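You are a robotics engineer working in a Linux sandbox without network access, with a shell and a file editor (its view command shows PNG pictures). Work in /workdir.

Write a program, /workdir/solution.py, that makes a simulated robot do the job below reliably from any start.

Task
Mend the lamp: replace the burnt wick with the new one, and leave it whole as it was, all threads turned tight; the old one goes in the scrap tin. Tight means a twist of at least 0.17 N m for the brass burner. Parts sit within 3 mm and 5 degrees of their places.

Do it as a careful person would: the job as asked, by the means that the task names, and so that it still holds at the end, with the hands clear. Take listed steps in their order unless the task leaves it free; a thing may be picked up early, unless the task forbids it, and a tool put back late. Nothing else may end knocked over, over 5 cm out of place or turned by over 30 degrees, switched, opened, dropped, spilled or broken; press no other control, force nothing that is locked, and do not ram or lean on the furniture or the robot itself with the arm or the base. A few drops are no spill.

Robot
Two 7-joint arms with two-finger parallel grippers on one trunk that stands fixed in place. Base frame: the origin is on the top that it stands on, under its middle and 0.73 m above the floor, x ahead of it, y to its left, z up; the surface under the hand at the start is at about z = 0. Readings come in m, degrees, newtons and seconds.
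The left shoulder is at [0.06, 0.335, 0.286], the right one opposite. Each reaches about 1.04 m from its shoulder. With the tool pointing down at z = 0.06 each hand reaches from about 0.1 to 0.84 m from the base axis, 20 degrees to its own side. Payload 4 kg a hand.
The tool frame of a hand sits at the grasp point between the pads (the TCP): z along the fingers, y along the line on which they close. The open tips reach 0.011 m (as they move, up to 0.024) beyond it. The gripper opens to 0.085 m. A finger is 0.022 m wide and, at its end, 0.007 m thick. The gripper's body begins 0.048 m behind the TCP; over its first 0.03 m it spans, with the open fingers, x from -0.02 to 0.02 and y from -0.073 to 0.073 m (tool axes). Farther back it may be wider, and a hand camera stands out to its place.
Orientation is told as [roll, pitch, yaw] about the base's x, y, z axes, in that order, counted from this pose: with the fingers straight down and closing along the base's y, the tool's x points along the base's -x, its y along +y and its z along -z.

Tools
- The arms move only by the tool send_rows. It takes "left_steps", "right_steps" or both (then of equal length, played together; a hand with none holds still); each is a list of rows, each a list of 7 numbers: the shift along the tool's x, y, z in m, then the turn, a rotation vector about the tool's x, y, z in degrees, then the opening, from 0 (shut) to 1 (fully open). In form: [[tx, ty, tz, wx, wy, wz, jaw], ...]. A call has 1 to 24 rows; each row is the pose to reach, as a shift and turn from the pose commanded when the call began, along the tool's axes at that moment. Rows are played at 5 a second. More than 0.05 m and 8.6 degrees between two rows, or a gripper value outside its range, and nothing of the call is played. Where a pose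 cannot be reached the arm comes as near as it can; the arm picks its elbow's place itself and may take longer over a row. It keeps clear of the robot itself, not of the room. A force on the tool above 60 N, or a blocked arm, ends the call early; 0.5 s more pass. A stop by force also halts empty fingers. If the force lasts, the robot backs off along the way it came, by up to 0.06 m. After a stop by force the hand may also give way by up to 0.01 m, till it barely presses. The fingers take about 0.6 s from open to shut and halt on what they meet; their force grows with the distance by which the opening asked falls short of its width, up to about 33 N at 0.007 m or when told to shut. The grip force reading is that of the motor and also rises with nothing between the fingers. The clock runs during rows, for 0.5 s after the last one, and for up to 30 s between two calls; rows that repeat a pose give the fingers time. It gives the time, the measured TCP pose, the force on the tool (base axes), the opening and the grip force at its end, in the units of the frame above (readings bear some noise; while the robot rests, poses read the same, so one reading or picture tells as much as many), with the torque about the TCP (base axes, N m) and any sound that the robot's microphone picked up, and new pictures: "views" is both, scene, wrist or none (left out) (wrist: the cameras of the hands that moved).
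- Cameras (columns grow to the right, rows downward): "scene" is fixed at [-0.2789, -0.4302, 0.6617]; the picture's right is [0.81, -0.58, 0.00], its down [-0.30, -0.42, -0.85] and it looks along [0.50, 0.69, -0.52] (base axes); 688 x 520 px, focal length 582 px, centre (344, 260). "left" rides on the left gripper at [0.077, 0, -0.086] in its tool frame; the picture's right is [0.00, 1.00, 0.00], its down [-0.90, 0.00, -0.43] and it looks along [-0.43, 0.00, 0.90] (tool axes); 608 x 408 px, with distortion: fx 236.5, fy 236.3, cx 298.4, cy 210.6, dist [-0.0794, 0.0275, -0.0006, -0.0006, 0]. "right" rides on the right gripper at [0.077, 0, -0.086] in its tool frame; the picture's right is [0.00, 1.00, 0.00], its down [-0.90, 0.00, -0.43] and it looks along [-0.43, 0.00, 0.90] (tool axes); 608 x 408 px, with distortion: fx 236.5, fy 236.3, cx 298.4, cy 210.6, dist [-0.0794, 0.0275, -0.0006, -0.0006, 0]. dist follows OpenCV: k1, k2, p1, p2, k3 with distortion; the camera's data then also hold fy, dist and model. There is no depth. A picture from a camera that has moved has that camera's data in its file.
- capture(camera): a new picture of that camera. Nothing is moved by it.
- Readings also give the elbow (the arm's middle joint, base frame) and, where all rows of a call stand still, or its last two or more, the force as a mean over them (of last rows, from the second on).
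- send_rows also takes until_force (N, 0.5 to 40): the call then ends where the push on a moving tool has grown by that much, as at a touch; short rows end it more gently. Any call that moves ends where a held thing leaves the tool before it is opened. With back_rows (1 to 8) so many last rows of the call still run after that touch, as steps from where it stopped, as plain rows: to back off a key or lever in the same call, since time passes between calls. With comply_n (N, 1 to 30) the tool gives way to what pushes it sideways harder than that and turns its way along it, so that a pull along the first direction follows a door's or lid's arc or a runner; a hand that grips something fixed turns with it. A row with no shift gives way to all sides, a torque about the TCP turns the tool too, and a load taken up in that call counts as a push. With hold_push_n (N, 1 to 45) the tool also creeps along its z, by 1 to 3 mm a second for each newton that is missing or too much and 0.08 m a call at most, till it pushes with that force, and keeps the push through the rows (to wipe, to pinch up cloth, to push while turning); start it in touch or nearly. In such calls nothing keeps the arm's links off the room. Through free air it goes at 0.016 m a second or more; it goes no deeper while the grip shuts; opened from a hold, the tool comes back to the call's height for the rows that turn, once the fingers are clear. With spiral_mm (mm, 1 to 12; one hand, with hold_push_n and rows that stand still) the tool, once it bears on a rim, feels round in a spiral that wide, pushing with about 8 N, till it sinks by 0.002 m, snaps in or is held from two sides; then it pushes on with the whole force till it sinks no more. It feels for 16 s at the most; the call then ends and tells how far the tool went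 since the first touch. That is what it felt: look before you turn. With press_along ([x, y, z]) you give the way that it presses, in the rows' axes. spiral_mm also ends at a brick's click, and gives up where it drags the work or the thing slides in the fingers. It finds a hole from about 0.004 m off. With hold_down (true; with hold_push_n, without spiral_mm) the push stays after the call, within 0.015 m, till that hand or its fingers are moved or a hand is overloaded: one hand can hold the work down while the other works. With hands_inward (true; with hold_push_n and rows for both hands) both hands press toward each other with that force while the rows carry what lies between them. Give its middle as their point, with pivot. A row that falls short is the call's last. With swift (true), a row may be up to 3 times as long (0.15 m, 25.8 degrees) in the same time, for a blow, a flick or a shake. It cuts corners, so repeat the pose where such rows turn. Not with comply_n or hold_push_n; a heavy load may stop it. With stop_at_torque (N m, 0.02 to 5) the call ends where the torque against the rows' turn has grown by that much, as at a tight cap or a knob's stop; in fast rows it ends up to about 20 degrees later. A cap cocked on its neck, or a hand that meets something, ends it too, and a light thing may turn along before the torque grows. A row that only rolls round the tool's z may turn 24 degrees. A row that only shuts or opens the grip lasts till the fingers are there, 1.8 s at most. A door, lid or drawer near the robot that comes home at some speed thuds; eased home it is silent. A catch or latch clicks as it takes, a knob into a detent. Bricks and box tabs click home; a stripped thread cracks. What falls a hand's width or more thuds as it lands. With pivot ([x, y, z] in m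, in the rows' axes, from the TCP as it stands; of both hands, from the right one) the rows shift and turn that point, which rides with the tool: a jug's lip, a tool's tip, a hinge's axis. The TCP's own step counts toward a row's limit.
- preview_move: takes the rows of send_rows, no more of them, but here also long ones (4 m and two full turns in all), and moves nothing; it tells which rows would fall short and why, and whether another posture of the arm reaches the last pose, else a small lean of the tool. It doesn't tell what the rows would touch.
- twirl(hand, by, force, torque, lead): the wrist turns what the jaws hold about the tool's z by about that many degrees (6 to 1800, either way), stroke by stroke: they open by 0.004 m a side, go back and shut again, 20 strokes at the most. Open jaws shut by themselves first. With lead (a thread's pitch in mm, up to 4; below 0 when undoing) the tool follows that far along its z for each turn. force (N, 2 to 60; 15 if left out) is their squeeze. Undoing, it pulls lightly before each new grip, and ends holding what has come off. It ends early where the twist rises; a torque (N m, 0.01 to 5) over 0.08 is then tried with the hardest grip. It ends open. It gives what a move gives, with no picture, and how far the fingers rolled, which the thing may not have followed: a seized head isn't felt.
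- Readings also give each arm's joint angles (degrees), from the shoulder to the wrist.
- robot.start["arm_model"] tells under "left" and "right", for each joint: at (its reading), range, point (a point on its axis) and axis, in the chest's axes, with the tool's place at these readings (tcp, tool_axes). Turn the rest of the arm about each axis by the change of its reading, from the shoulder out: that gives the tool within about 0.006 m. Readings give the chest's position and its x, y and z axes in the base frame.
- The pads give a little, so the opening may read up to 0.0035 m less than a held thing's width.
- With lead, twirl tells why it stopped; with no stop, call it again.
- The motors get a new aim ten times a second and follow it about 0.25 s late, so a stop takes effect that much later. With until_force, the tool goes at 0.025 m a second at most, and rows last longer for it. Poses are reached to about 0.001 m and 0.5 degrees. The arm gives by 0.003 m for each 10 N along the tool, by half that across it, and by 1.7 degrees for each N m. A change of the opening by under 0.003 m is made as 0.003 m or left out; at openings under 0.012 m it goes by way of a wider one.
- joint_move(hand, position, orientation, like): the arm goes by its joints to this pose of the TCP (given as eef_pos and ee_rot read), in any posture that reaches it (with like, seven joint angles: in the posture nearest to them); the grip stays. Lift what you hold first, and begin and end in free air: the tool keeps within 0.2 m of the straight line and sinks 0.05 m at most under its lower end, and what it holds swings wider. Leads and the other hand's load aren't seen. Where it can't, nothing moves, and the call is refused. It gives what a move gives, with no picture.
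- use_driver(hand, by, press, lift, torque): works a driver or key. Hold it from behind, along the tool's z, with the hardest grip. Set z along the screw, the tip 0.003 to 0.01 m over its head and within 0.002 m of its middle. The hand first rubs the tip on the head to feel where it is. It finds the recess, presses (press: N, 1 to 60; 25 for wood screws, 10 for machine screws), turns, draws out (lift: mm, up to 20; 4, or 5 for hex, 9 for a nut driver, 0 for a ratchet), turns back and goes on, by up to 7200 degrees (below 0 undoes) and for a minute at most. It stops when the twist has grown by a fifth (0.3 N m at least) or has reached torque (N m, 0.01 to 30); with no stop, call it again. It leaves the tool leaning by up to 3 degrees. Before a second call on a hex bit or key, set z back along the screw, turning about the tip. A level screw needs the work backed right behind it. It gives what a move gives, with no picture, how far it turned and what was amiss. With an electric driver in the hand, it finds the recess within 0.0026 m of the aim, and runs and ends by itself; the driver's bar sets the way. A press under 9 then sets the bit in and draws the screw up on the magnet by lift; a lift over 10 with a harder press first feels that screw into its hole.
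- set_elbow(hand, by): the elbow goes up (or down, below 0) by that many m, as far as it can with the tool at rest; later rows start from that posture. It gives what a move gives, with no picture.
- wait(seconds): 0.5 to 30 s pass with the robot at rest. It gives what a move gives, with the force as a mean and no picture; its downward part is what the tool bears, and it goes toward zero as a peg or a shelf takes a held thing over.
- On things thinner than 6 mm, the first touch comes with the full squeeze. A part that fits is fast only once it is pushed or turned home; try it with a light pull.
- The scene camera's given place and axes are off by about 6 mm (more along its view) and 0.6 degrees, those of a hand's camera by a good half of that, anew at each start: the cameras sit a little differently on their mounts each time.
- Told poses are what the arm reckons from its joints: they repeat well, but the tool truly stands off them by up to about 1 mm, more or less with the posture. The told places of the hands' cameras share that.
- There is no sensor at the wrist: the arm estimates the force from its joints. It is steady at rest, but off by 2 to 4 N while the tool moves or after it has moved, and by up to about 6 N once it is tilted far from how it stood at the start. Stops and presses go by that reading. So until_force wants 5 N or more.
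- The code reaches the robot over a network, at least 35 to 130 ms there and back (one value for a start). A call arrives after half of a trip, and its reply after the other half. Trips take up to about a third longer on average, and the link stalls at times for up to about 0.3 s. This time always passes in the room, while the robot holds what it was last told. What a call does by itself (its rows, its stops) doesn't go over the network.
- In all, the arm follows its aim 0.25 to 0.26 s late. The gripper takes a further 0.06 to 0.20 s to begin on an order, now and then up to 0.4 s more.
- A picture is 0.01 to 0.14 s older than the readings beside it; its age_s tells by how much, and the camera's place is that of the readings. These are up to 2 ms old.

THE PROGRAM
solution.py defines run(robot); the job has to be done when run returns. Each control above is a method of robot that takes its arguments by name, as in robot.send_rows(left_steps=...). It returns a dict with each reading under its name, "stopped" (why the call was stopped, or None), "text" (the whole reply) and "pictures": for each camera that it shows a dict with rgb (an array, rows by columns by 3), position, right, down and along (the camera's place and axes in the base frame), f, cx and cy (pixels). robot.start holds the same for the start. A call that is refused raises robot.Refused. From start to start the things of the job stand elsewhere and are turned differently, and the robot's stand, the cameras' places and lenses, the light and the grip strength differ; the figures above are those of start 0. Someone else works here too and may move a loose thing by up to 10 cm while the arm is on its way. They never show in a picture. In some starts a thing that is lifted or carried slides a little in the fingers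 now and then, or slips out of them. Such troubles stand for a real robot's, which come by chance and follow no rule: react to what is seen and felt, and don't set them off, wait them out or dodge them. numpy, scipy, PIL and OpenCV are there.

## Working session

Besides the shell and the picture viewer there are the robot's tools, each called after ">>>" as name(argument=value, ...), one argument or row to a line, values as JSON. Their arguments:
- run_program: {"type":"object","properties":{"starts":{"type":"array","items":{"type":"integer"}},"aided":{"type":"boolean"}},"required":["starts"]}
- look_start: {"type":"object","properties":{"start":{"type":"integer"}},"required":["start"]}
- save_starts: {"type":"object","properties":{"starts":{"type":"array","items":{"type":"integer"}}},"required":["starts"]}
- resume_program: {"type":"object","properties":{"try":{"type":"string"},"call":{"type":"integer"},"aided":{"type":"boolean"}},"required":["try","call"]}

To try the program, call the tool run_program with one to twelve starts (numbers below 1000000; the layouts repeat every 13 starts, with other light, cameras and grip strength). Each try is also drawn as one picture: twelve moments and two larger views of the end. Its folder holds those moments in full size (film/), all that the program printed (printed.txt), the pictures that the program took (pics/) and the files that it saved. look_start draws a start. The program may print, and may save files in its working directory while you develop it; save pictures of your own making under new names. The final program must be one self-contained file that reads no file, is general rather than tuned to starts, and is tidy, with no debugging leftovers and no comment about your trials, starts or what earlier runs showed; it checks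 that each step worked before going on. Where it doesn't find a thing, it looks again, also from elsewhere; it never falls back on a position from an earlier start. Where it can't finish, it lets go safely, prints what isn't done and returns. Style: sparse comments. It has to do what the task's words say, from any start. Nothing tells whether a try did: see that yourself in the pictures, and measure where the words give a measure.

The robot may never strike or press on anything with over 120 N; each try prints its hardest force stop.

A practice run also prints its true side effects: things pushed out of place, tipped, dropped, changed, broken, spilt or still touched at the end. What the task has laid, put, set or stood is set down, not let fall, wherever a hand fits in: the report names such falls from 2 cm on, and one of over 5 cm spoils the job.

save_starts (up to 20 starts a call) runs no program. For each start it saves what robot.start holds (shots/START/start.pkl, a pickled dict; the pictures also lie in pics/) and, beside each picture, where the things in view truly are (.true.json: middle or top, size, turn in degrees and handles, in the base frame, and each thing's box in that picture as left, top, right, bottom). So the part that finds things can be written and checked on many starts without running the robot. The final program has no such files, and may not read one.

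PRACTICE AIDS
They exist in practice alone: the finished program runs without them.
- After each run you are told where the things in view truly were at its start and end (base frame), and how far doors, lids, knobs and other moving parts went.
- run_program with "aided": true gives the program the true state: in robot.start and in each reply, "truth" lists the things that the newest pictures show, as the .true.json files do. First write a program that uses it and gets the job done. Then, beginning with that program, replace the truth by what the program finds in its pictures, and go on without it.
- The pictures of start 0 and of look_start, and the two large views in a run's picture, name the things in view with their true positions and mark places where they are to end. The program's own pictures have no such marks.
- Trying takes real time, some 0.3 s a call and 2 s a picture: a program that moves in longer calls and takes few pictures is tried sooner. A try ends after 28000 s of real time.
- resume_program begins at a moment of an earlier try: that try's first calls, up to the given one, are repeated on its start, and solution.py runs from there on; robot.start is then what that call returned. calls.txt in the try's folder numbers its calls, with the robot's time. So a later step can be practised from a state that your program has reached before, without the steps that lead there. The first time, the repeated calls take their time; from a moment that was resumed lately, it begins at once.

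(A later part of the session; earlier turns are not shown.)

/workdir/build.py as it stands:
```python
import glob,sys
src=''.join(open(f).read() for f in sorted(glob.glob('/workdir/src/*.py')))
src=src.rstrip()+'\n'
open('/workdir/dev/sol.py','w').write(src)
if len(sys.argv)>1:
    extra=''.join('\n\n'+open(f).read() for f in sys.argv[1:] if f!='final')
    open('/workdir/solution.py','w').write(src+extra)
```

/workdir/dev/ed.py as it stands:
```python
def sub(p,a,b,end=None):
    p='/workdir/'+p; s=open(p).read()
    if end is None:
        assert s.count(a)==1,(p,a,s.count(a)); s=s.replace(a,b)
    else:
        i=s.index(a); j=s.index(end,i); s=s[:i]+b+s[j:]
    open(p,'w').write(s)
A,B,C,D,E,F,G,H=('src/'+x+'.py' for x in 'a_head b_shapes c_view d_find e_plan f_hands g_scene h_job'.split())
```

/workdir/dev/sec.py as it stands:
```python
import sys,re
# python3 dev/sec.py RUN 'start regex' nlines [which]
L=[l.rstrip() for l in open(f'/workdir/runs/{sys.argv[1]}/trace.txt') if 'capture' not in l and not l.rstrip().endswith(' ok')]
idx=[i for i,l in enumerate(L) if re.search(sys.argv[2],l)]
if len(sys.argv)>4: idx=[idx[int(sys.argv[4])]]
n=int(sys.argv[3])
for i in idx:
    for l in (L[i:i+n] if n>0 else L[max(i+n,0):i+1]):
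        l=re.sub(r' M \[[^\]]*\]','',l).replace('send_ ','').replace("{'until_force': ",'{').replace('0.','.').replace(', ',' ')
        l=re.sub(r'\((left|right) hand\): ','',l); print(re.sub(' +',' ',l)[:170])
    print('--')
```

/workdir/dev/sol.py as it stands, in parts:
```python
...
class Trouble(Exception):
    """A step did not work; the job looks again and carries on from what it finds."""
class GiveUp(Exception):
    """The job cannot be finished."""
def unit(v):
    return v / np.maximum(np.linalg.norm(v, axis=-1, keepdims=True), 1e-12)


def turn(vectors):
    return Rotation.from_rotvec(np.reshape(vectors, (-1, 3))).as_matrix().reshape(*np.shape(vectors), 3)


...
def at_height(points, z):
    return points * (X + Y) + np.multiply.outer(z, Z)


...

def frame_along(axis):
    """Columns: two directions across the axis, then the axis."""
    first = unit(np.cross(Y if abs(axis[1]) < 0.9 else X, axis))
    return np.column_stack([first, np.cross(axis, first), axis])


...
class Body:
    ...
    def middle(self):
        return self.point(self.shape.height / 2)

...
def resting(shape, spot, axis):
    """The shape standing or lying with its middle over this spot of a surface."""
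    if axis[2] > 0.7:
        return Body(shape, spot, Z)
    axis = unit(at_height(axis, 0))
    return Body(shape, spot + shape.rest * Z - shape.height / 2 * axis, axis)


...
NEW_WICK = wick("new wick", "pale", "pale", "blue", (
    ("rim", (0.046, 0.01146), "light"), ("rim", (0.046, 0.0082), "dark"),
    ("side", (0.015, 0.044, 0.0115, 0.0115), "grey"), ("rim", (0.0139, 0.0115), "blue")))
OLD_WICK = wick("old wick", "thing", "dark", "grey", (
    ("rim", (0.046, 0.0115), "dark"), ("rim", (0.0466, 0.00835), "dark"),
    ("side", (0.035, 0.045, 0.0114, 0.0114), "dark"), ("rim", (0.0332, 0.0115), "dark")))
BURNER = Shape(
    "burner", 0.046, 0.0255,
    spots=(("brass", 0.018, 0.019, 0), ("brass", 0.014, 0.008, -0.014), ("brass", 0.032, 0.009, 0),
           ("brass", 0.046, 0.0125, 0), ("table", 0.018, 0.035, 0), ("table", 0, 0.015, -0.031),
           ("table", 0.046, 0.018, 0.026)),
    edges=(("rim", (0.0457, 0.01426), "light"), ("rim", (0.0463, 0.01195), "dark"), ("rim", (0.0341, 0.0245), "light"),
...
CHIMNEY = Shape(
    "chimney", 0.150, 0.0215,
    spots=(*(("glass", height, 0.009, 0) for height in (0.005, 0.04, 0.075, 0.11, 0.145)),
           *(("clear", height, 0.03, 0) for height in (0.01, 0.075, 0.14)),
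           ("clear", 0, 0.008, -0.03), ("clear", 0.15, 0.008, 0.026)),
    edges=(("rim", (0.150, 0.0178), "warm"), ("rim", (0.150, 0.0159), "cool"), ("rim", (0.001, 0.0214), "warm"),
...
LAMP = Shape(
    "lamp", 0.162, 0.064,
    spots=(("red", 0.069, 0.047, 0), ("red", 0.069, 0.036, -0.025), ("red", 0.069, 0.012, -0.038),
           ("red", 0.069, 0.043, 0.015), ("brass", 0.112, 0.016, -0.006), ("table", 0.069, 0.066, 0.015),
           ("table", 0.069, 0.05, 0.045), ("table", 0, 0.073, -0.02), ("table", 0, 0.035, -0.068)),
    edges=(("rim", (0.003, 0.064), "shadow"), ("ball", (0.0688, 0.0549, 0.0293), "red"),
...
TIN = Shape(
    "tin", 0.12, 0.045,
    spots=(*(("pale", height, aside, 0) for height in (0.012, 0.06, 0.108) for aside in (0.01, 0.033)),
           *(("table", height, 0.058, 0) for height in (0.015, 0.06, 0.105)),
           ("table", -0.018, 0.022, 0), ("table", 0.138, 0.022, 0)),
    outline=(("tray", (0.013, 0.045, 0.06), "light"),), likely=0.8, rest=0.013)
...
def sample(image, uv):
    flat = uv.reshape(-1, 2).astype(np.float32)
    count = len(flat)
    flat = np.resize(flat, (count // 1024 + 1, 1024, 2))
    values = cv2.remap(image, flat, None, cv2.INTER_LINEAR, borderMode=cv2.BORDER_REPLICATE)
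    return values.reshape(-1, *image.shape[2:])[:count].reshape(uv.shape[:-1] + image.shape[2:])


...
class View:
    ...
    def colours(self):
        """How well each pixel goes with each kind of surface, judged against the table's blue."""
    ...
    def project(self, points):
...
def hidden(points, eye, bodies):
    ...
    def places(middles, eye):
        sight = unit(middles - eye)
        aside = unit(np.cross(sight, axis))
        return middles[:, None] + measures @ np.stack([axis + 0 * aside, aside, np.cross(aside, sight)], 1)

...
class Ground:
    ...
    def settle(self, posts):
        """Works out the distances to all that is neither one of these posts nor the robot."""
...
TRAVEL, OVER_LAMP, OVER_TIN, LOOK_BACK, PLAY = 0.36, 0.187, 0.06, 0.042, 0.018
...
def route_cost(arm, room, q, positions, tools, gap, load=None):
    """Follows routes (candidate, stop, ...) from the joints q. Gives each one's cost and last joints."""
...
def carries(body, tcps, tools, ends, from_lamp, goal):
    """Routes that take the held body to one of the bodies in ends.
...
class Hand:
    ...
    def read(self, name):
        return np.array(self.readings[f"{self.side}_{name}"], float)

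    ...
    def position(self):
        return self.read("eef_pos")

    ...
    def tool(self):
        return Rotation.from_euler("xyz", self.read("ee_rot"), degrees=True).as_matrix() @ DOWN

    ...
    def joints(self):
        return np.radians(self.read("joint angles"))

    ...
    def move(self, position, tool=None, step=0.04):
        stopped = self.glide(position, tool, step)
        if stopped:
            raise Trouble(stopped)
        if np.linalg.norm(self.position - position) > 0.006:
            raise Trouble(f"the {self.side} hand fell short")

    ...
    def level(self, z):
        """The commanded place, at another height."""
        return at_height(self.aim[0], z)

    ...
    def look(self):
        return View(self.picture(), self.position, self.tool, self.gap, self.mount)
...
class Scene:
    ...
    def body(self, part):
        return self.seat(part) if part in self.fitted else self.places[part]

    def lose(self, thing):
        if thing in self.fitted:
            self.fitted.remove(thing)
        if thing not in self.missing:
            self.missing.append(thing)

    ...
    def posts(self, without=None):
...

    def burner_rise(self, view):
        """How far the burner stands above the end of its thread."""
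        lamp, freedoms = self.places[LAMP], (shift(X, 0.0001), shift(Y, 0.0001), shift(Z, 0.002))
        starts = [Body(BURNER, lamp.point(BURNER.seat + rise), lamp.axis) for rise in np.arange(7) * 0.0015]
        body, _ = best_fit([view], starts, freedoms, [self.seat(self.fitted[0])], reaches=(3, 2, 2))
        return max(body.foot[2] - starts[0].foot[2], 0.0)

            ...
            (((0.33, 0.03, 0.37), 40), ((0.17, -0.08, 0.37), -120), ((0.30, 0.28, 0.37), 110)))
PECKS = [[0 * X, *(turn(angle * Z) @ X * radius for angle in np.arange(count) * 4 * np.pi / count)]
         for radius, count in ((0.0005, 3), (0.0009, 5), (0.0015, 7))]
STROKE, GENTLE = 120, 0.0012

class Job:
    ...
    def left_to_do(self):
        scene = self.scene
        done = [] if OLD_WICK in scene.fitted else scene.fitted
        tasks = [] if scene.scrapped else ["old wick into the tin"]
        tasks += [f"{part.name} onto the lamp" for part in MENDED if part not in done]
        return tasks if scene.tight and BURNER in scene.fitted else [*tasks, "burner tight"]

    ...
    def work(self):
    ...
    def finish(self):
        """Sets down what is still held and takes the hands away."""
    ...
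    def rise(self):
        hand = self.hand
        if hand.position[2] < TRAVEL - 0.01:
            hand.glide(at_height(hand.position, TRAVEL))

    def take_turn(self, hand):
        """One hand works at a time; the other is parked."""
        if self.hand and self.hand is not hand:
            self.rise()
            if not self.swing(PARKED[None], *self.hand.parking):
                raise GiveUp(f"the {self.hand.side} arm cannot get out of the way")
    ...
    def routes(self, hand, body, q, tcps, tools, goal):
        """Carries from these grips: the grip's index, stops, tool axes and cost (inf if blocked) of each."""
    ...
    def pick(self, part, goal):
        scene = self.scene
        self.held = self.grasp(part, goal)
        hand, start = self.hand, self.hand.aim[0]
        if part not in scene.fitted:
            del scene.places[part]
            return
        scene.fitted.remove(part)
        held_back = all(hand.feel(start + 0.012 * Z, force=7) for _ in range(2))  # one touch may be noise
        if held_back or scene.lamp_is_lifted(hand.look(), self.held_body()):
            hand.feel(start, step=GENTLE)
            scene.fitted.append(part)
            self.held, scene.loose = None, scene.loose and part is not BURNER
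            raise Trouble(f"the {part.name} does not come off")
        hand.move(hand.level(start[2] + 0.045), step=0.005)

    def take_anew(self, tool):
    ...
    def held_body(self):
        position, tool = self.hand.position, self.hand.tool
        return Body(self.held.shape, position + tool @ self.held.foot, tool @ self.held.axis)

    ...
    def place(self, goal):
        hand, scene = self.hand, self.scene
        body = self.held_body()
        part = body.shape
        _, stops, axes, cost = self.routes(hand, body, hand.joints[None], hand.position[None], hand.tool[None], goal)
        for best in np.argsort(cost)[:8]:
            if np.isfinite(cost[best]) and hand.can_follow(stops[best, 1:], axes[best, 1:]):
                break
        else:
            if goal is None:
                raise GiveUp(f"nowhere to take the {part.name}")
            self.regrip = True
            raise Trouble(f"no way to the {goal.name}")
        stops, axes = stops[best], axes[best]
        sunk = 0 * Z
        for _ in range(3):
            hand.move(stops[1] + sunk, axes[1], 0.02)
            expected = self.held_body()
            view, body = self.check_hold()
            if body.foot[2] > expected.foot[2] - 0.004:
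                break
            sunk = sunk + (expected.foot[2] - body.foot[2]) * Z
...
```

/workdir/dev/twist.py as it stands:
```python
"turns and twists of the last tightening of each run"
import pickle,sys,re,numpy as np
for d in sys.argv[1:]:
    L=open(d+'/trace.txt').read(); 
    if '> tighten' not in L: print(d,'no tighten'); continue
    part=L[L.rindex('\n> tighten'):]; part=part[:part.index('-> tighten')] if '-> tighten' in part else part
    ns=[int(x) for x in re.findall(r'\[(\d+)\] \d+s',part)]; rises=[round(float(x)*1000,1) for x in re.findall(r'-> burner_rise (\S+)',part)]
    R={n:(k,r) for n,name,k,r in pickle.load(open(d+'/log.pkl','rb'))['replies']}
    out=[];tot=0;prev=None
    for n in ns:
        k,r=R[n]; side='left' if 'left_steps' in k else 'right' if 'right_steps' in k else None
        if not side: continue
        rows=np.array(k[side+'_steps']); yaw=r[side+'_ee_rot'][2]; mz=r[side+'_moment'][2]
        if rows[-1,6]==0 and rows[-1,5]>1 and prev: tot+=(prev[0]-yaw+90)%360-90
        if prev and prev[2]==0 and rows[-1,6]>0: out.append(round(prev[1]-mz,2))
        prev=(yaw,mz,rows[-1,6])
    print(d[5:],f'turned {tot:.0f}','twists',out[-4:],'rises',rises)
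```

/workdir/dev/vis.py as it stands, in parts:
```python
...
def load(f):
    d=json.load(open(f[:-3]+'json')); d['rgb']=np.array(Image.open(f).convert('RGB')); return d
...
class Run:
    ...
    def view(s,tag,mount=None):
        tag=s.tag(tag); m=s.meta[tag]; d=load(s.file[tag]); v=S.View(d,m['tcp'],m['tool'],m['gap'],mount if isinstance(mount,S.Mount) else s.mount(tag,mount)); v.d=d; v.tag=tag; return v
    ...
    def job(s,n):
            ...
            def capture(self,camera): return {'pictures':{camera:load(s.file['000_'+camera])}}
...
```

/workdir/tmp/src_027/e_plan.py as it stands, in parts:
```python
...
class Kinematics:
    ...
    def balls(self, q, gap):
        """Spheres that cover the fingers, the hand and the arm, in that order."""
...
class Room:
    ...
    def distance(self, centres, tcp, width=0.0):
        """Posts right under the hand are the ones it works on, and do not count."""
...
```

```bash
cd /workdir && grep -n "" runs/027_start95/calls.txt | awk '$2>=221 && $2<=231' | cut -c1-150; cp solution.py tmp/solution_027.py; cat > solution.py <<'E'
import numpy as np
def run(robot):
    def show(tag):
        r=robot.capture(camera="right"); t={o["name"]:o["centre"] for o in r.get("truth",[]) if "centre" in o}
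        print(tag,{k:v for k,v in t.items() if "burn" in k or "base" in k})
    def go(d):
        r=robot.send_rows(right_steps=[[*(np.array(d)*k/2).tolist(),0,0,0,0] for k in (1,2)])
        print("  ",r["right_eef_pos"],r["right_wrist_force"],r["stopped"])
    show("start")
    go([0,0,-0.012]); go([0,0,-0.012]); show("up")
    at=np.zeros(3)
    for a in np.arange(5)*4*np.pi/5:
        p=0.0009*np.array([np.cos(a),np.sin(a),0]); go(p-at); at=p; show(f"ring {np.degrees(a)%360:.0f}")
E
```

```text
132:132 222.1 s send_rows
133:133 223.5 s send_rows
134:134 223.7 s capture
135:135 225.7 s send_rows
136:136 226.2 s preview_move
137:137 227.1 s send_rows
138:138 227.2 s capture
139:139 228.2 s send_rows
140:140 228.3 s capture
141:141 229.9 s send_rows
```

>>> resume_program(
  try="027_start95",
  call=135,
  aided=true,
)

```text
start 95: the program ran to its end; ended at 233 s after 14 calls; force stops 0; side effects: paraffin burner is still touched; picture: runs/028_start95/film.png
truly, at the start (base frame, m): oil lamp base middle [0.151, 0.041, 0.081], turned 136.0 degrees; new wick middle [0.039, 0.216, 0.023], turned -168.0 degrees; glass chimney middle [0.151, 0.041, 0.203], turned 136.0 degrees; brass burner middle [0.151, 0.041, 0.135], turned 136.0 degrees; burnt wick middle [0.151, 0.041, 0.143], turned 136.0 degrees; paraffin scrap top [0.226, 0.296, 0.004], turned -112.0 degrees
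truly, at the end (base frame, m): oil lamp base middle [0.151, 0.04, 0.081], turned 136.0 degrees; new wick middle [0.039, 0.216, 0.023], turned -168.0 degrees; glass chimney middle [0.239, -0.075, 0.075], turned 136.0 degrees; brass burner middle [0.151, 0.041, 0.194], turned -105.0 degrees; burnt wick middle [0.151, 0.039, 0.167], turned 135.0 degrees; paraffin scrap top [0.226, 0.296, 0.004], turned -112.0 degrees; scrap tin middle [0.226, 0.296, 0.013], turned -112.0 degrees; lamp leaflet middle [-0.186, -0.126, 0.133], turned 81.0 degrees
start {'oil lamp base': [0.151, 0.04, 0.081], 'brass burner': [0.151, 0.041, 0.171], 'burnt wick': [0.151, 0.04, 0.144]}
   [0.1511, 0.0411, 0.1979] [-0.8, 1.4, -0.8] None
   [0.1512, 0.0409, 0.21] [-1.6, 1.1, -0.7] None
up {'oil lamp base': [0.151, 0.04, 0.081], 'brass burner': [0.151, 0.041, 0.194], 'burnt wick': [0.151, 0.04, 0.168]}
   [0.151, 0.0421, 0.2099] [-1.9, 0.1, -0.9] None
ring 0 {'oil lamp base': [0.151, 0.04, 0.081], 'brass burner': [0.151, 0.042, 0.195], 'burnt wick': [0.151, 0.041, 0.168]}
   [0.1511, 0.0408, 0.2102] [-1.4, 0.6, -1.3] None
ring 144 {'oil lamp base': [0.151, 0.04, 0.081], 'brass burner': [0.151, 0.041, 0.195], 'burnt wick': [0.151, 0.04, 0.168]}
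   [0.1502, 0.0417, 0.2097] [-1.3, 0.6, -1.0] None
ring 288 {'oil lamp base': [0.151, 0.04, 0.081], 'brass burner': [0.151, 0.042, 0.194], 'burnt wick': [0.15, 0.04, 0.167]}
   [0.1514, 0.0414, 0.2101] [-1.9, 0.6, -1.1] None
ring 72 {'oil lamp base': [0.151, 0.04, 0.081], 'brass burner': [0.152, 0.041, 0.195], 'burnt wick': [0.151, 0.04, 0.168]}
   [0.1505, 0.0405, 0.2097] [-1.6, 1.3, -0.6] None
ring 216 {'oil lamp base': [0.151, 0.04, 0.081], 'brass burner': [0.151, 0.041, 0.194], 'burnt wick': [0.151, 0.039, 0.167]}
```

```bash
cd /workdir && cat > solution.py <<'E'
import numpy as np
def run(robot):
    def show(tag):
        r=robot.capture(camera="right"); t={o["name"]:(o["centre"],o.get("tilt")) for o in r.get("truth",[]) if "centre" in o}
        print(tag,{k:v for k,v in t.items() if "burn" in k or "base" in k})
    def go(d,n=2,**o):
        r=robot.send_rows(right_steps=[[*(np.array(d)*k/n).tolist(),0,0,0,0] for k in range(1,n+1)],**o)
        print("  ",r["right_eef_pos"],r["right_wrist_force"],(r["stopped"] or "")[:20])
    go([0,0,-0.024],5); show("up")
    go([0,0,0.045],12,until_force=6); show("down")
    go([0,0,-0.045],9); show("up")
    at=np.zeros(3)
    for R in (0.002,0.0035):
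      for a in np.arange(4)*2*np.pi/4:
        p=R*np.array([np.cos(a),np.sin(a),0]); go(p-at); at=p; show(f"ring {R} {np.degrees(a)%360:.0f}")
E
```

```text
(no output)
```

>>> resume_program(
  try="027_start95",
  call=135,
  aided=true,
)

```text
start 95: the program ran to its end; ended at 240 s after 22 calls; force stops 0; side effects: paraffin burner is still touched; picture: runs/029_start95/film.png
truly, at the start (base frame, m): oil lamp base middle [0.151, 0.041, 0.081], turned 136.0 degrees; new wick middle [0.039, 0.216, 0.023], turned -168.0 degrees; glass chimney middle [0.151, 0.041, 0.203], turned 136.0 degrees; brass burner middle [0.151, 0.041, 0.135], turned 136.0 degrees; burnt wick middle [0.151, 0.041, 0.143], turned 136.0 degrees; paraffin scrap top [0.226, 0.296, 0.004], turned -112.0 degrees
truly, at the end (base frame, m): oil lamp base middle [0.151, 0.04, 0.081], turned 136.0 degrees; new wick middle [0.039, 0.216, 0.023], turned -168.0 degrees; glass chimney middle [0.239, -0.075, 0.075], turned 136.0 degrees; brass burner middle [0.148, 0.043, 0.215], turned -105.0 degrees; burnt wick middle [0.148, 0.041, 0.188], turned 135.0 degrees; paraffin scrap top [0.226, 0.296, 0.004], turned -112.0 degrees; scrap tin middle [0.226, 0.296, 0.013], turned -112.0 degrees; lamp leaflet middle [-0.186, -0.126, 0.133], turned 81.0 degrees
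   [0.151, 0.041, 0.2106] [-0.8, 1.0, 0.2] 
up {'oil lamp base': ([0.151, 0.04, 0.081], 0), 'brass burner': ([0.151, 0.041, 0.195], 0), 'burnt wick': ([0.151, 0.04, 0.168], 0)}
   [0.1513, 0.0412, 0.1853] [-0.6, 0.1, 0.0] stopped in row 9 (ri
down {'oil lamp base': ([0.151, 0.04, 0.081], 0), 'brass burner': ([0.151, 0.041, 0.17], 0), 'burnt wick': ([0.151, 0.04, 0.143], 0)}
   [0.1506, 0.0411, 0.2308] [-0.5, 1.0, -1.2] 
up {'oil lamp base': ([0.151, 0.04, 0.081], 0), 'brass burner': ([0.151, 0.041, 0.215], 0), 'burnt wick': ([0.151, 0.04, 0.188], 0)}
   [0.1519, 0.0434, 0.2303] [-0.5, 0.7, -0.7] 
ring 0.002 0 {'oil lamp base': ([0.151, 0.04, 0.081], 0), 'brass burner': ([0.152, 0.043, 0.215], 0), 'burnt wick': ([0.152, 0.042, 0.188], 1)}
   [0.1523, 0.0406, 0.2302] [-0.6, 1.3, 0.4] 
ring 0.002 90 {'oil lamp base': ([0.151, 0.04, 0.081], 0), 'brass burner': ([0.153, 0.041, 0.215], 0), 'burnt wick': ([0.152, 0.039, 0.188], 1)}
   [0.1501, 0.0395, 0.2305] [-0.2, 1.7, -0.7] 
ring 0.002 180 {'oil lamp base': ([0.151, 0.04, 0.081], 0), 'brass burner': ([0.15, 0.04, 0.215], 0), 'burnt wick': ([0.15, 0.039, 0.188], 1)}
   [0.1494, 0.0422, 0.23] [-0.1, 1.1, -0.1] 
ring 0.002 270 {'oil lamp base': ([0.151, 0.04, 0.081], 0), 'brass burner': ([0.15, 0.042, 0.214], 0), 'burnt wick': ([0.149, 0.041, 0.187], 1)}
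   [0.1526, 0.0444, 0.2301] [0.1, 0.9, -1.0] 
ring 0.0035 0 {'oil lamp base': ([0.151, 0.04, 0.081], 0), 'brass burner': ([0.153, 0.045, 0.215], 0), 'burnt wick': ([0.152, 0.043, 0.188], 1)}
   [0.1535, 0.0393, 0.2304] [0.7, 1.6, -1.2] 
ring 0.0035 90 {'oil lamp base': ([0.151, 0.04, 0.081], 0), 'brass burner': ([0.154, 0.039, 0.215], 0), 'burnt wick': ([0.153, 0.038, 0.188], 1)}
   [0.1489, 0.038, 0.2309] [0.7, 1.2, -1.3] 
ring 0.0035 180 {'oil lamp base': ([0.151, 0.04, 0.081], 0), 'brass burner': ([0.149, 0.038, 0.215], 0), 'burnt wick': ([0.149, 0.037, 0.188], 1)}
   [0.1479, 0.043, 0.2304] [0.9, 0.7, -1.0] 
ring 0.0035 270 {'oil lamp base': ([0.151, 0.04, 0.081], 0), 'brass burner': ([0.148, 0.043, 0.215], 0), 'burnt wick': ([0.148, 0.041, 0.188], 1)}
```

```bash
cd /workdir && python3 - <<'E'
s=open('solution.py').read()
s=s.replace('''    go([0,0,0.045],12,until_force=6); show("down")
    go([0,0,-0.045],9); show("up")
''','')
open('solution.py','w').write(s)
E
```

```text
(no output)
```

>>> resume_program(
  try="027_start95",
  call=135,
  aided=true,
)

```text
start 95: the program ran to its end; ended at 235 s after 18 calls; force stops 0; side effects: paraffin burner is still touched; picture: runs/030_start95/film.png
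truly, at the start (base frame, m): oil lamp base middle [0.151, 0.041, 0.081], turned 136.0 degrees; new wick middle [0.039, 0.216, 0.023], turned -168.0 degrees; glass chimney middle [0.151, 0.041, 0.203], turned 136.0 degrees; brass burner middle [0.151, 0.041, 0.135], turned 136.0 degrees; burnt wick middle [0.151, 0.041, 0.143], turned 136.0 degrees; paraffin scrap top [0.226, 0.296, 0.004], turned -112.0 degrees
truly, at the end (base frame, m): oil lamp base middle [0.151, 0.04, 0.081], turned 136.0 degrees; new wick middle [0.039, 0.216, 0.023], turned -168.0 degrees; glass chimney middle [0.239, -0.075, 0.075], turned 136.0 degrees; brass burner middle [0.148, 0.043, 0.194], turned -105.0 degrees; burnt wick middle [0.151, 0.04, 0.143], turned 136.0 degrees; paraffin scrap top [0.226, 0.296, 0.004], turned -112.0 degrees; scrap tin middle [0.226, 0.296, 0.013], turned -112.0 degrees; lamp leaflet middle [-0.186, -0.126, 0.133], turned 81.0 degrees
   [0.151, 0.041, 0.2106] [-0.8, 1.0, 0.2] 
up {'oil lamp base': ([0.151, 0.04, 0.081], 0), 'brass burner': ([0.151, 0.041, 0.195], 0), 'burnt wick': ([0.151, 0.04, 0.168], 0)}
   [0.1519, 0.0427, 0.2097] [-2.3, 0.9, 0.3] 
ring 0.002 0 {'oil lamp base': ([0.151, 0.04, 0.081], 0), 'brass burner': ([0.152, 0.043, 0.194], 0), 'burnt wick': ([0.151, 0.041, 0.167], 3)}
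   [0.1517, 0.0406, 0.2095] [-2.6, 1.9, -0.9] 
ring 0.002 90 {'oil lamp base': ([0.151, 0.04, 0.081], 0), 'brass burner': ([0.152, 0.041, 0.194], 0), 'burnt wick': ([0.151, 0.04, 0.167], 1)}
   [0.1502, 0.0396, 0.2105] [-1.2, 1.7, -0.7] 
ring 0.002 180 {'oil lamp base': ([0.151, 0.04, 0.081], 0), 'brass burner': ([0.15, 0.04, 0.195], 0), 'burnt wick': ([0.151, 0.04, 0.143], 0)}
   [0.1491, 0.0427, 0.21] [-1.7, 0.6, -0.8] 
ring 0.002 270 {'oil lamp base': ([0.151, 0.04, 0.081], 0), 'brass burner': ([0.149, 0.043, 0.194], 0), 'burnt wick': ([0.151, 0.04, 0.143], 0)}
   [0.1526, 0.0439, 0.2102] [-2.0, 0.5, -0.3] 
ring 0.0035 0 {'oil lamp base': ([0.151, 0.04, 0.081], 0), 'brass burner': ([0.153, 0.044, 0.195], 0), 'burnt wick': ([0.151, 0.04, 0.143], 0)}
   [0.1541, 0.0396, 0.2101] [-1.7, 1.1, -0.5] 
ring 0.0035 90 {'oil lamp base': ([0.151, 0.04, 0.081], 0), 'brass burner': ([0.155, 0.04, 0.195], 0), 'burnt wick': ([0.151, 0.04, 0.143], 0)}
   [0.1493, 0.0381, 0.2096] [-1.3, 1.2, -0.2] 
ring 0.0035 180 {'oil lamp base': ([0.151, 0.04, 0.081], 0), 'brass burner': ([0.15, 0.038, 0.194], 0), 'burnt wick': ([0.151, 0.04, 0.143], 0)}
   [0.148, 0.0432, 0.2099] [-0.6, 0.6, -0.2] 
ring 0.0035 270 {'oil lamp base': ([0.151, 0.04, 0.081], 0), 'brass burner': ([0.148, 0.043, 0.194], 0), 'burnt wick': ([0.151, 0.04, 0.143], 0)}
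```

```bash
cd /workdir && cp tmp/solution_027.py solution.py && cat > dev/e41.py <<'E'
from ed import *
sub(G,'''    def burner_rise(self, view):''','''    def post_is_bare(self, view, held):
        """Whether the post's brass shows where the wick should be."""
        lamp = self.places[LAMP]
        facing = unit(at_height(view.centre - lamp.foot, 0))
        cloth = lamp.foot + np.outer(np.linspace(0.137, 0.149, 7), lamp.axis) + 0.0115 * facing
        brass = sample(view.colours["brass"], view.project(cloth))[~hidden(cloth, view.centre, [held])]
        return len(brass) > 3 and brass.mean() > 0.75

    def burner_rise(self, view):''')
sub(H,'''        hand.move(hand.level(start[2] + 0.045), step=0.005)
''','''        hand.move(hand.level(start[2] + 0.057), step=0.005)
        if part is BURNER:
            self.leave_wick()

    def leave_wick(self):
        """A wick that has come up in the burner is worked loose against its post."""
        hand, scene, centre, radius = self.hand, self.scene, self.hand.aim[0], 0.002
        while scene.post_is_bare(hand.look(), self.held_body()):
            if radius > 0.005:
                return scene.lose(scene.fitted[-1])
            for aside in star(radius, 5)[::-1]:
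                hand.move(centre + aside)
            radius += 0.0013
''')
sub(H,'''PECKS = [[0 * X,''','''PECKS = [star(0.0005, 3), star(0.0009, 5), star(0.0015, 7)]
''','STROKE, GENTLE')
sub(A,'''def frame_along(axis):''','''def star(radius, count):
    """Level offsets: none, then an odd count of points on a circle, each far from the one before."""
    return np.vstack([0 * X, turn(np.outer(np.arange(count) * 4 * np.pi / count, Z)) @ X * radius])


def frame_along(axis):''')
sub(H,'''            if goal is None:
                raise GiveUp(f"nowhere to take the {part.name}")
            self.regrip = True
            raise Trouble(f"no way to the {goal.name}")
''','''            if hand.position[2] < TRAVEL - 0.01:
                hand.move(hand.level(TRAVEL), step=0.02)
            elif goal:
                self.regrip = True
            else:
                raise GiveUp(f"nowhere to take the {part.name}")
            raise Trouble(f"no way on with the {part.name}")
''')
E
python3 dev/e41.py && python3 build.py && cat > dev/t42.py <<'E'
import numpy as np,time
from vis import *
R=Run('027_start95'); j=R.job(310); print(j.held, j.regrip, j.hand.side)
rep={n:r for n,name,k,r in R.L['replies']}
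for n in (310,313):
    j.hand.readings.update(rep[n]); h=j.hand; body=j.held_body()
    for goal in (S.TIN,None):
        _,stops,axes,cost=j.routes(h,body,h.joints[None],h.position[None],h.tool[None],goal)
        b=np.argmin(cost); print(n,goal and goal.name,np.isfinite(cost).sum(),len(cost),cost[b]); 
        if np.isfinite(cost[b]): print(np.round(stops[b],3))
print(np.round(S.PECKS[0],5))
E
python3 dev/t42.py 2>&1 | cut -c1-200 | grep -v "^Body"
```

```text
310 tin 0 63 inf
310 None 0 378 inf
313 tin 0 63 inf
313 None 0 378 inf
[[ 0.       0.       0.     ]
 [ 0.0005   0.       0.     ]
 [-0.00025 -0.00043  0.     ]
 [-0.00025  0.00043  0.     ]]
```

```bash
cd /workdir && cat > dev/t42.py <<'E'
import numpy as np,time
from vis import *
np.set_printoptions(precision=3,suppress=True,linewidth=180)
R=Run('027_start95'); j=R.job(310); print(j.held.foot,j.held.axis, j.regrip, j.hand.side)
rep={n:r for n,name,k,r in R.L['replies']}
for n in (310,313):
    j.hand.readings.update(rep[n]); h=j.hand; body=j.held_body(); print(n,h.position,np.degrees(h.joints),body.foot,body.axis)
    for goal in (S.TIN,None):
        ends=j.ends(h,body,goal); q=h.joints[None]; tcps=h.position[None]; tools=h.tool[None]
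        grip,end,stops,axes,against=S.carries(body,tcps,tools,[e for e,_ in ends],False,goal)
        room=j.room(h,without=body.shape); part=body.shape; foot=((body.foot-tcps)[:,None]@tools)[grip,0]
        q=q[grip]; cs=[]
        for k in range(1,9):
            c,q=S.route_cost(h.arm,room,q,stops[:,k-1:k+1],axes[:,k-1:k+1],part.width,(foot,part.radius) if 1<k<7 else None); cs.append(c)
        cs=np.array(cs).T; b=np.argsort(cs.max(1))[:3]; print(goal and goal.name,'min per leg',cs.min(0)); print(cs[b]); print(stops[b[0]].T)
print(np.degrees(j.hand.arm.limits).T, S.BLOCKED)
E
python3 dev/t42.py 2>&1 | cut -c1-200
```

```text
[ 0.029 -0.     0.016] [-0.989  0.     0.147] True right
310 [0.058 0.167 0.032] [ 96.1  39.6   4.4 114.8  12.5   8.7  62.5] [0.03  0.178 0.017] [ 0.976 -0.167 -0.14 ]
tin min per leg [0.118 0.02  0.    0.    0.    0.    1.014 0.338]
[[0.118 0.119 0.131 0.002 0.    0.    1.014 0.338]
 [1.302 0.02  0.05  0.    0.    0.    1.014 0.338]
 [1.302 1.333 1.414 0.    0.    0.    1.014 0.338]]
[[0.058 0.055 0.109 0.163 0.217 0.271 0.234 0.234 0.234]
 [0.167 0.155 0.196 0.236 0.277 0.317 0.298 0.298 0.298]
 [0.032 0.069 0.069 0.069 0.094 0.094 0.094 0.035 0.36 ]]
None min per leg [0.118 0.015 0.004 0.    0.021 0.028 0.117 0.367]
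[[ 1.995  0.847  0.018  0.     0.088  0.117  0.117 14.217]
 [ 1.302  0.409  0.091  0.007  0.097  0.117  0.379 14.348]
 [ 0.118  0.083  0.014  0.169  0.169  0.154  0.541 14.407]]
[[0.058 0.045 0.063 0.082 0.101 0.119 0.119 0.119 0.119]
 [0.167 0.107 0.123 0.139 0.155 0.171 0.171 0.171 0.171]
 [0.032 0.221 0.221 0.221 0.221 0.069 0.069 0.031 0.031]]
313 [0.058 0.167 0.359] [88.8 12.9 -5.3 84.8  6.7 65.2 72. ] [0.03  0.178 0.344] [ 0.976 -0.167 -0.14 ]
tin min per leg [0.    0.    0.    0.    0.    0.    1.014 0.338]
[[0.    0.    0.716 0.688 0.    0.    1.014 0.338]
 [0.    0.    0.    0.    0.    0.    1.014 0.338]
 [0.    0.    0.107 0.014 0.    0.    1.014 0.338]]
[[0.058 0.058 0.135 0.257 0.266 0.271 0.234 0.234 0.234]
 [0.167 0.167 0.145 0.111 0.238 0.317 0.298 0.298 0.298]
 [0.359 0.359 0.359 0.069 0.094 0.094 0.094 0.035 0.36 ]]
None min per leg [0.    0.    0.    0.    0.087 0.117 0.117 0.247]
[[ 0.     0.     0.     0.002  0.094  0.117  0.117 14.2  ]
 [ 0.     0.    13.652 13.231  0.087  0.117  0.117 14.209]
 [ 0.     0.     0.     0.     0.094  0.117  0.117 14.216]]
[[0.058 0.058 0.073 0.089 0.104 0.119 0.119 0.119 0.119]
 [0.167 0.167 0.168 0.169 0.17  0.171 0.171 0.171 0.171]
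 [0.359 0.359 0.359 0.221 0.221 0.069 0.069 0.031 0.031]]
[[-175. -126. -175.    2. -175. -117. -175.]
 [ 175.  126.  175.  145.  175.  117.  175.]] 10.0
```

```bash
cd /workdir && sed -n '/^def ramp/,/^class Mount/p' src/c_view.py; sed -n '/def balls/,/^@dataclass/p' src/e_plan.py; sed -n 1,12p src/e_plan.py; cat > dev/t43.py <<'E'
import numpy as np,time
from vis import *
np.set_printoptions(precision=4,suppress=True,linewidth=180)
R=Run('027_start95'); j=R.job(310)
rep={n:r for n,name,k,r in R.L['replies']}
j.hand.readings.update(rep[310]); h=j.hand; body=j.held_body()
for goal in (S.TIN,None):
    ends=j.ends(h,body,goal); q=h.joints[None]; tcps=h.position[None]; tools=h.tool[None]
    grip,end,stops,axes,against=S.carries(body,tcps,tools,[e for e,_ in ends],False,goal)
    room=j.room(h,without=body.shape); part=body.shape
    _,q=S.route_cost(h.arm,room,q[grip],stops[:,:8],axes[:,:8],part.width)
    for leg in (7,8):
        if leg==8: _,q=S.route_cost(h.arm,room,q,stops[:,7:],axes[:,7:],part.width)
        c,r,tcp,tool=h.arm.balls(q,part.width+S.PLAY)
        table=(c[:,8:,2]-r[8:]).min(1); things=(room.distance(c,tcp)-r+.007*(np.arange(len(r))<8)).min(1)
        print(goal and goal.name,leg,'table',table[:63:9],'things',things[:63:9],'miss',np.linalg.norm(tcp-stops[:,leg],axis=1)[:63:9])
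    print(len(ends),[np.round(e.middle,3) for e,_ in ends])
E
python3 dev/t43.py
```

```text
def ramp(values, zero, one):
    return np.clip((values - zero) / (one - zero), 0, 1)


def tip_reach(gap):
    return 0.011 + 0.013 * (1.0 - min(gap / FULL_GAP, 1.0) ** 2.5)


class Mount:
    def balls(self, q, gap):
        """Spheres that cover the fingers, the hand and the arm, in that order."""
        points, _, tcp, tool = self.chain(q)
        local = np.vstack([FINGER_BALLS, FINGER_BALLS * (1, -1, 1, 1), HAND_BALLS])
        spread = np.multiply.outer(np.repeat([0.5, -0.5, 0], [4, 4, len(HAND_BALLS)]), Y) * np.reshape(gap, (-1, 1, 1))
        centres = [tcp[:, None] + (local[:, :3] + spread) @ np.swapaxes(tool, 1, 2)]
        for a, b, shares in ((5, 3, (0.25, 0.5, 0.75, 1.0)), (3, 1, (0.2, 0.4, 0.6))):
            centres.append(points[:, [a]] + np.array(shares)[:, None] * (points[:, [b]] - points[:, [a]]))
        return np.concatenate(centres, 1), np.append(local[:, 3], ARM_RADII), tcp, tool


@dataclass
# ---------------------------------------------------------------- arms and routes

SIDES = ("left", "right")
PARKED = np.radians([-8, -15, 0, 65, 0, 105, 0])
TRAVEL, OVER_LAMP, OVER_TIN, LOOK_BACK, PLAY = 0.36, 0.187, 0.06, 0.042, 0.018
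CRAMPED, BLOCKED = 1.5, 10.0
STANDING_UP = 0.5  # the lean of a grip that can stand a lying part up
MAST = (((0.0, 0.0, 0.0), (0.0, 0.0, 0.02), 0.052), ((0.0, 0.0, 0.04), (0.0, 0.0, 0.08), 0.04),
        *(((-0.1, y, 0.107), (0.053, y, 0.107), 0.012) for y in (-0.02, 0.0, 0.02)),
        ((0.0, 0.0, 0.12), (-0.15, 0.0, 0.75), 0.022), ((-0.14, 0.0, 0.72), (-0.14, 0.0, 0.85), 0.09))
PEDESTALS = {side: ((0.06, y, 0.0), (0.06, y, 0.286), 0.055) for side, y in zip(SIDES, (0.33, -0.33))}
CAMERA = np.array([0.077, 0.0, -0.086])
tin 7 table [0.0431 0.0431 0.0431 0.0431 0.0431 0.0547 0.0431] things [-0.0015  0.0005 -0.0067  0.0091 -0.0107  0.0116  0.0025] miss [0.     0.     0.     0.     0.     0.0062 0.    ]
tin 8 table [0.3677 0.3614 0.3677 0.3125 0.3281 0.31   0.2451] things [0.1457 0.1501 0.1178 0.0758 0.0686 0.055  0.0716] miss [0.     0.0001 0.     0.0713 0.0014 0.1407 0.157 ]
1 [array([0.225, 0.3  , 0.017])]
None 7 table [0.0391 0.0391 0.0391 0.0391 0.0391 0.0391 0.0391] things [-0.008   0.015  -0.047   0.0078 -0.037   0.0085 -0.007 ] miss [0. 0. 0. 0. 0. 0. 0.]
None 8 table [0.0536 0.0529 0.0572 0.0516 0.0572 0.0515 0.0511] things [ 0.0131  0.0099  0.0222  0.0342 -0.0108 -0.0296 -0.047 ] miss [0.0044 0.0018 0.0068 0.0002 0.0119 0.0003 0.0007]
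12 [array([0.015, 0.12 , 0.023]), array([0.015, 0.12 , 0.013]), array([0.12 , 0.18 , 0.023]), array([0.12 , 0.18 , 0.013]), array([ 0.105, -0.15 ,  0.023]), array([ 0.105, -0.15 ,  0.013]), array([ 0.06 , -0.09 ,  0.023]), array([ 0.06 , -0.09 ,  0.013]), array([0.075, 0.135, 0.023]), array([0.075, 0.135, 0.013]), array([ 0.195, -0.225,  0.023]), array([ 0.195, -0.225,  0.013])]
```

```bash
cd /workdir && cat > dev/e42.py <<'E'
from ed import *
sub(H,'''            if hand.position[2] < TRAVEL - 0.01:
                hand.move(hand.level(TRAVEL), step=0.02)
            elif goal:
                self.regrip = True
            else:
                raise GiveUp(f"nowhere to take the {part.name}")
            raise Trouble(f"no way on with the {part.name}")
''','''            on_table = resting(part, at_height(body.middle, 0), body.axis)
            if goal:
                self.regrip = True
            elif body.middle[2] < on_table.middle[2] + 0.005:  # not yet lifted: another grip can be tried
                scene.places[part], self.held = on_table, None
            else:
                raise GiveUp(f"nowhere to take the {part.name}")
            raise Trouble(f"no way on with the {part.name}")
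''')
E
python3 dev/e42.py; cat dev/drop.py dev/lay.py; python3 dev/twist.py runs/027_* | cut -c1-200; python3 dev/tw3.py 2>&1 | tail -3; cat dev/tw3.py
```

```text
# ---- dev test: let a carried part go now and then, to practise the recovery
_drop = {"rng": None, "left": 3, "at": None}
_place0, _move0 = Job.place, Hand.move
def _dplace(self, goal):
    if _drop["rng"] is None: _drop["rng"] = np.random.default_rng(int(abs(self.scene.places[LAMP].foot[0]) * 1e7))
    rng = _drop["rng"]
    _drop["at"] = rng.integers(2, 6) if _drop["left"] and self.held_body().stands and rng.random() < 0.45 else None
    try: _place0(self, goal)
    finally: _drop["at"] = None
def _dmove(self, position, tool=None, step=0.04):
    if _drop["at"] is not None:
        _drop["at"] -= 1
        if _drop["at"] <= 0:
            _drop["at"] = None; _drop["left"] -= 1
            row = self.row(position, self.aim[1] if tool is None else tool); count = int(max(np.linalg.norm(row[:3]) / step, np.linalg.norm(row[3:6]) / 8)) + 1
            k = _drop["rng"].integers(1, count + 1); body = _T["job"].held_body()
            self.play([np.append(row[:6] * min(i, count) / count, 0 if i < k else (body.shape.width + .006) / FULL_GAP) for i in range(1, k + 3)])
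            print("test drop of the", body.shape.name, "from", _r(_T["job"].held_body().foot, 3))
            self.robot.wait(seconds=1); _T["n"] += 0
            raise Trouble("dropped for the test")
    _move0(self, position, tool, step)
Job.place, Hand.move = _dplace, _dmove
# ---- dev test: lay one part on its side, to practise picking it up
_LAYOUTS = [(.122,.166),(.245,.257),(.13,.139),(.172,.213),(.151,.041),(.176,.165),(.019,-.15),(.208,.181),(.142,.189),(.153,.079),(.328,-.057),(.135,.187),(.141,.033)]
_PLAN = {0: CHIMNEY, 1: BURNER, 2: NEW_WICK, 3: OLD_WICK, 5: CHIMNEY, 7: BURNER, 10: NEW_WICK, 12: BURNER}
_done = []
_place = Job.place
def _lay_place(self, goal):
    lamp = self.scene.places[LAMP].foot
    part = _PLAN.get(int(np.argmin(np.linalg.norm(np.array(_LAYOUTS) - lamp[:2], axis=1))))
    if _done or self.held.shape is not part: return _place(self, goal)
    _done.append(1)
    def lay(part, goal):
        hand = self.hand; body = self.held_body(); hang = hand.position[2] - body.foot[2]
        for a in (-50, 50, -42, 42):
            tool = hand.tool @ turn(np.radians(a) * Y); axis = tool @ self.held.axis
            p = at_height(hand.position, hang * axis[2] + part.radius * .8 + .004)
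            c, _ = route_cost(hand.arm, self.room(hand), hand.joints[None], np.array([[hand.position, at_height(p, .1 + hang), p]]), np.array([[hand.tool, tool, tool]]), .05)
            if c[0] < BLOCKED and hand.can_follow([p], [tool]): break
        hand.move(at_height(p, max(hand.position[2], p[2])), tool); hand.move(p, tool, .01)
        hand.grip(0.08); hand.move(p - .08 * tool[:, 2], tool); hand.robot.wait(seconds=3)
        raise Trouble("laid down for the test")
    self.set_down = lay
    try: _place(self, None)
    finally: del self.set_down
Job.place = _lay_place
027_start64 turned 723 twists [0.03, 0.1, 0.14, 0.44] rises [2.1, 1.6, 1.2, 0.8, 0.4, 0.0]
027_start84 turned 726 twists [-0.08, 0.0, -0.03, 0.39] rises [2.1, 1.5, 1.2, 0.8, 0.3, 0.0]
027_start88 turned 725 twists [-0.01, 0.05, -0.01, 0.37] rises [2.0, 1.6, 1.2, 0.7, 0.4, 0.0]
027_start89 turned 721 twists [0.02, -0.07, -0.08, 0.44] rises [2.2, 1.7, 1.2, 0.8, 0.3, 0.0]
027_start90 turned 725 twists [0.04, 0.03, -0.15, 0.35] rises [2.1, 1.6, 1.5, 1.0, 0.5, 0.1, 0.0]
027_start91 turned 722 twists [0.05, -0.01, 0.29, 0.38] rises [2.1, 1.6, 1.3, 1.2, 0.3, 0.0, 0.0]
027_start92 turned 731 twists [0.04, 0.04, 0.16, 0.44] rises [1.9, 1.5, 1.1, 0.6, 0.2, 0.0, 0.0]
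027_start93 turned 719 twists [0.05, 0.03, 0.21, 0.33] rises [2.0, 1.4, 0.9, 0.5, 0.0, 0.0, 0.0, 0.0]
027_start94 turned 722 twists [0.07, 0.11, 0.42, 0.42] rises [2.1, 1.5, 1.1, 0.5, 0.0, 0.0, 0.0]
runs/027_start95 no tighten
027_start96 turned 720 twists [0.03, 0.02, 0.13, 0.37] rises [2.1, 1.6, 1.5, 1.0, 0.5, 0.0, 0.0]
027_start97 turned 726 twists [0.02, -0.01, 0.03, 0.37] rises [1.7, 1.2, 0.7, 0.6, 0.2, 0.0, 0.0]
    L=open(d+'/trace.txt').read()
      ~~~~^^^^^^^^^^^^^^^^
FileNotFoundError: [Errno 2] No such file or directory: 'runs/028_start95/trace.txt'
import pickle,sys,re,glob,numpy as np
rows_all=[]
for d in sorted(glob.glob('runs/0[23][0-9]_*')):
    L=open(d+'/trace.txt').read()
    if L.count('\n> tighten')!=1 or '-> tighten' not in L: continue
    part=L[L.rindex('\n> tighten'):]; part=part[:part.index('-> tighten')]
    ns=[int(x) for x in re.findall(r'\[(\d+)\] \d+s',part)]; G=pickle.load(open(d+'/log.pkl','rb'))
    R={n:(k,r) for n,name,k,r in G['replies']}; prev=None; tot=0; TR=[]
    for n,t in G['truth']:
        o={x['name']:x for x in t}
        if 'brass burner' in o and 'oil lamp base' in o and n>ns[0]: TR.append((n,o['brass burner']['yaw'],o['oil lamp base']['yaw']))
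    strokes=[]
    for n in ns:
        k,r=R[n]; side='left' if 'left_steps' in k else 'right' if 'right_steps' in k else None
        if not side: continue
        rows=np.array(k[side+'_steps']); yaw=r[side+'_ee_rot'][2]; mz=r[side+'_moment'][2]
        if prev and rows[-1,6]==0 and prev[2]==0: tot+=(prev[0]-yaw+90)%360-90
        if prev and prev[2]==0 and rows[-1,6]>0:
            true=lamp=np.nan
            if TR:
                a=[x for x in TR if x[0]>n][0]; rel=(TR[0][1]-TR[0][2])-(a[1]-a[2]); true=tot+(rel-tot+180)%360-180; lamp=TR[0][2]-a[2]
            strokes.append((tot,true,lamp,prev[1]-mz,(prev[0]-yaw+90)%360-90,prev[1],mz))
        prev=(yaw,mz,rows[-1,6])
    rows_all+=[(*s,i==len(strokes)-1) for i,s in enumerate(strokes)]
    if TR: print(d[5:],' '.join(f'[{s[0]:.0f} true {s[1]:.0f} lamp {s[2]:.0f} tw {s[3]:.2f} dy {s[4]:.1f}]' for s in strokes if s[0]>680))
a=np.array(rows_all); np.save('tmp/tw.npy',a); mid=a[a[:,0]<670]; last=a[a[:,7]>0]
print('mid',len(mid),'twist',mid[:,3].mean().round(3),mid[:,3].std().round(3),np.sort(mid[:,3])[-6:].round(2),'dy',mid[:,4].mean().round(3),mid[:,4].std().round(3),np.sort(mid[:,4])[-6:].round(1),'corr',np.corrcoef(mid[:,3],mid[:,4])[0,1].round(2))
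print('last',len(last),'twist',last[:,3].mean().round(3),last[:,3].std().round(3),'dy',last[:,4].mean().round(3),last[:,4].std().round(3),np.sort(last[:,4]).round(1))
```

```bash
cd /workdir && sed -i "s#runs/0\[23\]\[0-9\]_\*')#runs/'+sys.argv[1]+'_*')#" dev/tw3.py && python3 dev/tw3.py 027 | cut -c1-220; python3 dev/sec.py 027_start84 'slid in the fingers' -14 0; grep -c . runs/027_start9*/trace.txt | head -2; grep -h "tcp at" runs/027_*/trace.txt | awk '{print $4, $(NF-2), $(NF-3), $NF}' | grep -c regrip
```

```text
027_start64 [723 true 721 lamp 3 tw 0.44 dy 1.0]
027_start84 [726 true 721 lamp 4 tw 0.39 dy 0.8]
027_start88 [725 true 720 lamp 2 tw 0.37 dy 1.0]
027_start89 [721 true 721 lamp 0 tw 0.44 dy 1.0]
027_start90 [693 true 692 lamp 0 tw -0.15 dy 0.5] [725 true 720 lamp 0 tw 0.35 dy 0.5]
027_start91 [715 true 716 lamp 0 tw 0.29 dy 0.6] [722 true 720 lamp 3 tw 0.38 dy 1.0]
027_start92 [724 true 720 lamp 0 tw 0.16 dy -0.1] [731 true 721 lamp 1 tw 0.44 dy 1.0]
027_start93 [685 true 686 lamp 0 tw 0.03 dy 0.0] [711 true 711 lamp 0 tw 0.21 dy 0.5] [719 true 719 lamp 0 tw 0.33 dy 0.5]
027_start94 [715 true 716 lamp 0 tw 0.42 dy 0.6] [722 true 720 lamp 2 tw 0.42 dy 1.1]
027_start96 [720 true 720 lamp 3 tw 0.37 dy 1.0]
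027_start97 [691 true 692 lamp 0 tw 0.03 dy 0.5] [726 true 721 lamp 7 tw 0.37 dy 1.0]
mid 67 twist 0.026 0.05 [0.1  0.1  0.11 0.13 0.13 0.14] dy 0.015 0.133 [0.1 0.1 0.1 0.3 0.5 0.5] corr 0.12
last 11 twist 0.391 0.037 dy 0.9 0.2 [0.5 0.5 0.8 1.  1.  1.  1.  1.  1.  1.  1.1]
 [309] 561s l n1 [.15 -.1793 .3597] [.0 .1 -.1] F [.1 -.2 -.9] gap .0528
 [311] 563s l n5 [.1494 -.1799 .19] [.1 .1 -.1] F [3.0 -.7 -.7] gap .0528
 fit ['312_left'] chimney@[.1492 -.18 .0001] ax[-.0 .0 1.0] moved [-.6 -.1 .1] sup .67
 [313] 564s l n1 [.1487 -.1803 .1902] [.0 .1 -.1] F [2.5 -.4 -.9] gap .0528
 [314] 568s l n16 {7} [.149 -.1803 .1269] [.1 .2 -.1] F [2.8 .2 .7] gap .0528
 fit ['315_left'] chimney@[.1495 -.1802 .0] ax[-.001 .0 1.0] moved [.3 -.2 .0] sup .68
 [316] 570s l n1 [.149 -.1804 .1272] [.0 .2 -.1] F [2.8 .1 .7] gap .0343
> place lamp t=570
 [318] 571s l n2 [.1497 -.1804 .1627] [.0 .1 -.1] F [1.3 1.0 -1.6] gap .0343
 fit ['319_left'] chimney@[.1501 -.1804 .0358] ax[-.002 .0 1.0] moved [-.4 .0 -.0] sup .20
 -> hold 319_left chimney@[.1503 -.1803 -.0001] ax[-.003 -.0 1.0] tcp at .1628 best .72 regrip
 [320] 572s l n2 [.1493 -.1797 .1986] [.0 .2 -.1] F [2.0 -1.4 -2.1] gap .0248
 fit ['321_left'] chimney@[.1497 -.1796 .0358] ax[-.001 -.0 1.0] moved [.2 -.0 .0] sup .13
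 -> hold 321_left chimney@[.1496 -.1796 .0346] ax[-.001 -.0 1.0] tcp at .164 best .32 regrip
!! Trouble the chimney has slid in the fingers
--
runs/027_start90/trace.txt:513
runs/027_start91/trace.txt:480
5
```

```bash
cd /workdir && cat > dev/res95.py <<'E'
# ---- dev test: go on from 027_start95 call 132 (burner gripped) with the state of that try
def dev_run(robot):
    L = _pk.load(open("/workdir/runs/027_start95/log.pkl", "rb"))
    st = [x for x in L["states"] if x["n"] <= 133][-1]
    SH = {x.name: x for x in (LAMP, TIN, NEW_WICK, OLD_WICK, BURNER, CHIMNEY)}
    readings = dict(st["readings"]); readings.update(robot.start); robot.start = readings
    j = Job(robot); c = j.scene
    c.places = {SH[b[0]]: Body(SH[b[0]], b[1], b[2]) for b in st["places"]}; c.missing = []; c.fitted = [OLD_WICK]; vars(c).update(st["flags"])
    for k, v in st["ground"].items(): a = getattr(c.ground, k); a[:] = np.unpackbits(v)[:a.size].reshape(a.shape)
    c.ground.settle(c.posts())
    for h, d in zip(j.hands, st["hands"]): vars(h.mount).update(d["mount"])
    j.hand = hand = j.hands[1]; hand.opening = 0.0; j.first_views = []
    j.held = Body(BURNER, np.array([0, 0, 0.0259]), -Z)
    hand.move(hand.level(0.1406 + 0.057), step=0.005)
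    j.leave_wick()
    j.draw_in = lambda: None
    j.work(); j.finish(); print(j.left_to_do())
E
python3 build.py dev/trace.py dev/res95.py
```

```text
(no output)
```

>>> resume_program(
  try="027_start95",
  call=135,
  aided=true,
)

```text
start 95: the program ran to its end; ended at 544 s after 220 calls; force stops 0; side effects: none; picture: runs/031_start95/film.png
truly, at the start (base frame, m): oil lamp base middle [0.151, 0.041, 0.081], turned 136.0 degrees; new wick middle [0.039, 0.216, 0.023], turned -168.0 degrees; glass chimney middle [0.151, 0.041, 0.203], turned 136.0 degrees; brass burner middle [0.151, 0.041, 0.135], turned 136.0 degrees; burnt wick middle [0.151, 0.041, 0.143], turned 136.0 degrees; paraffin scrap top [0.226, 0.296, 0.004], turned -112.0 degrees
truly, at the end (base frame, m): oil lamp base middle [0.15, 0.04, 0.081], turned 136.0 degrees; new wick middle [0.15, 0.04, 0.143], turned -168.0 degrees; glass chimney middle [0.15, 0.04, 0.203], turned -139.0 degrees; brass burner middle [0.15, 0.04, 0.135], turned 30.0 degrees; burnt wick middle [0.226, 0.296, 0.027], turned 137.0 degrees; paraffin scrap top [0.226, 0.296, 0.004], turned -112.0 degrees
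[]
clock 544 calls 220 cpu 26
```

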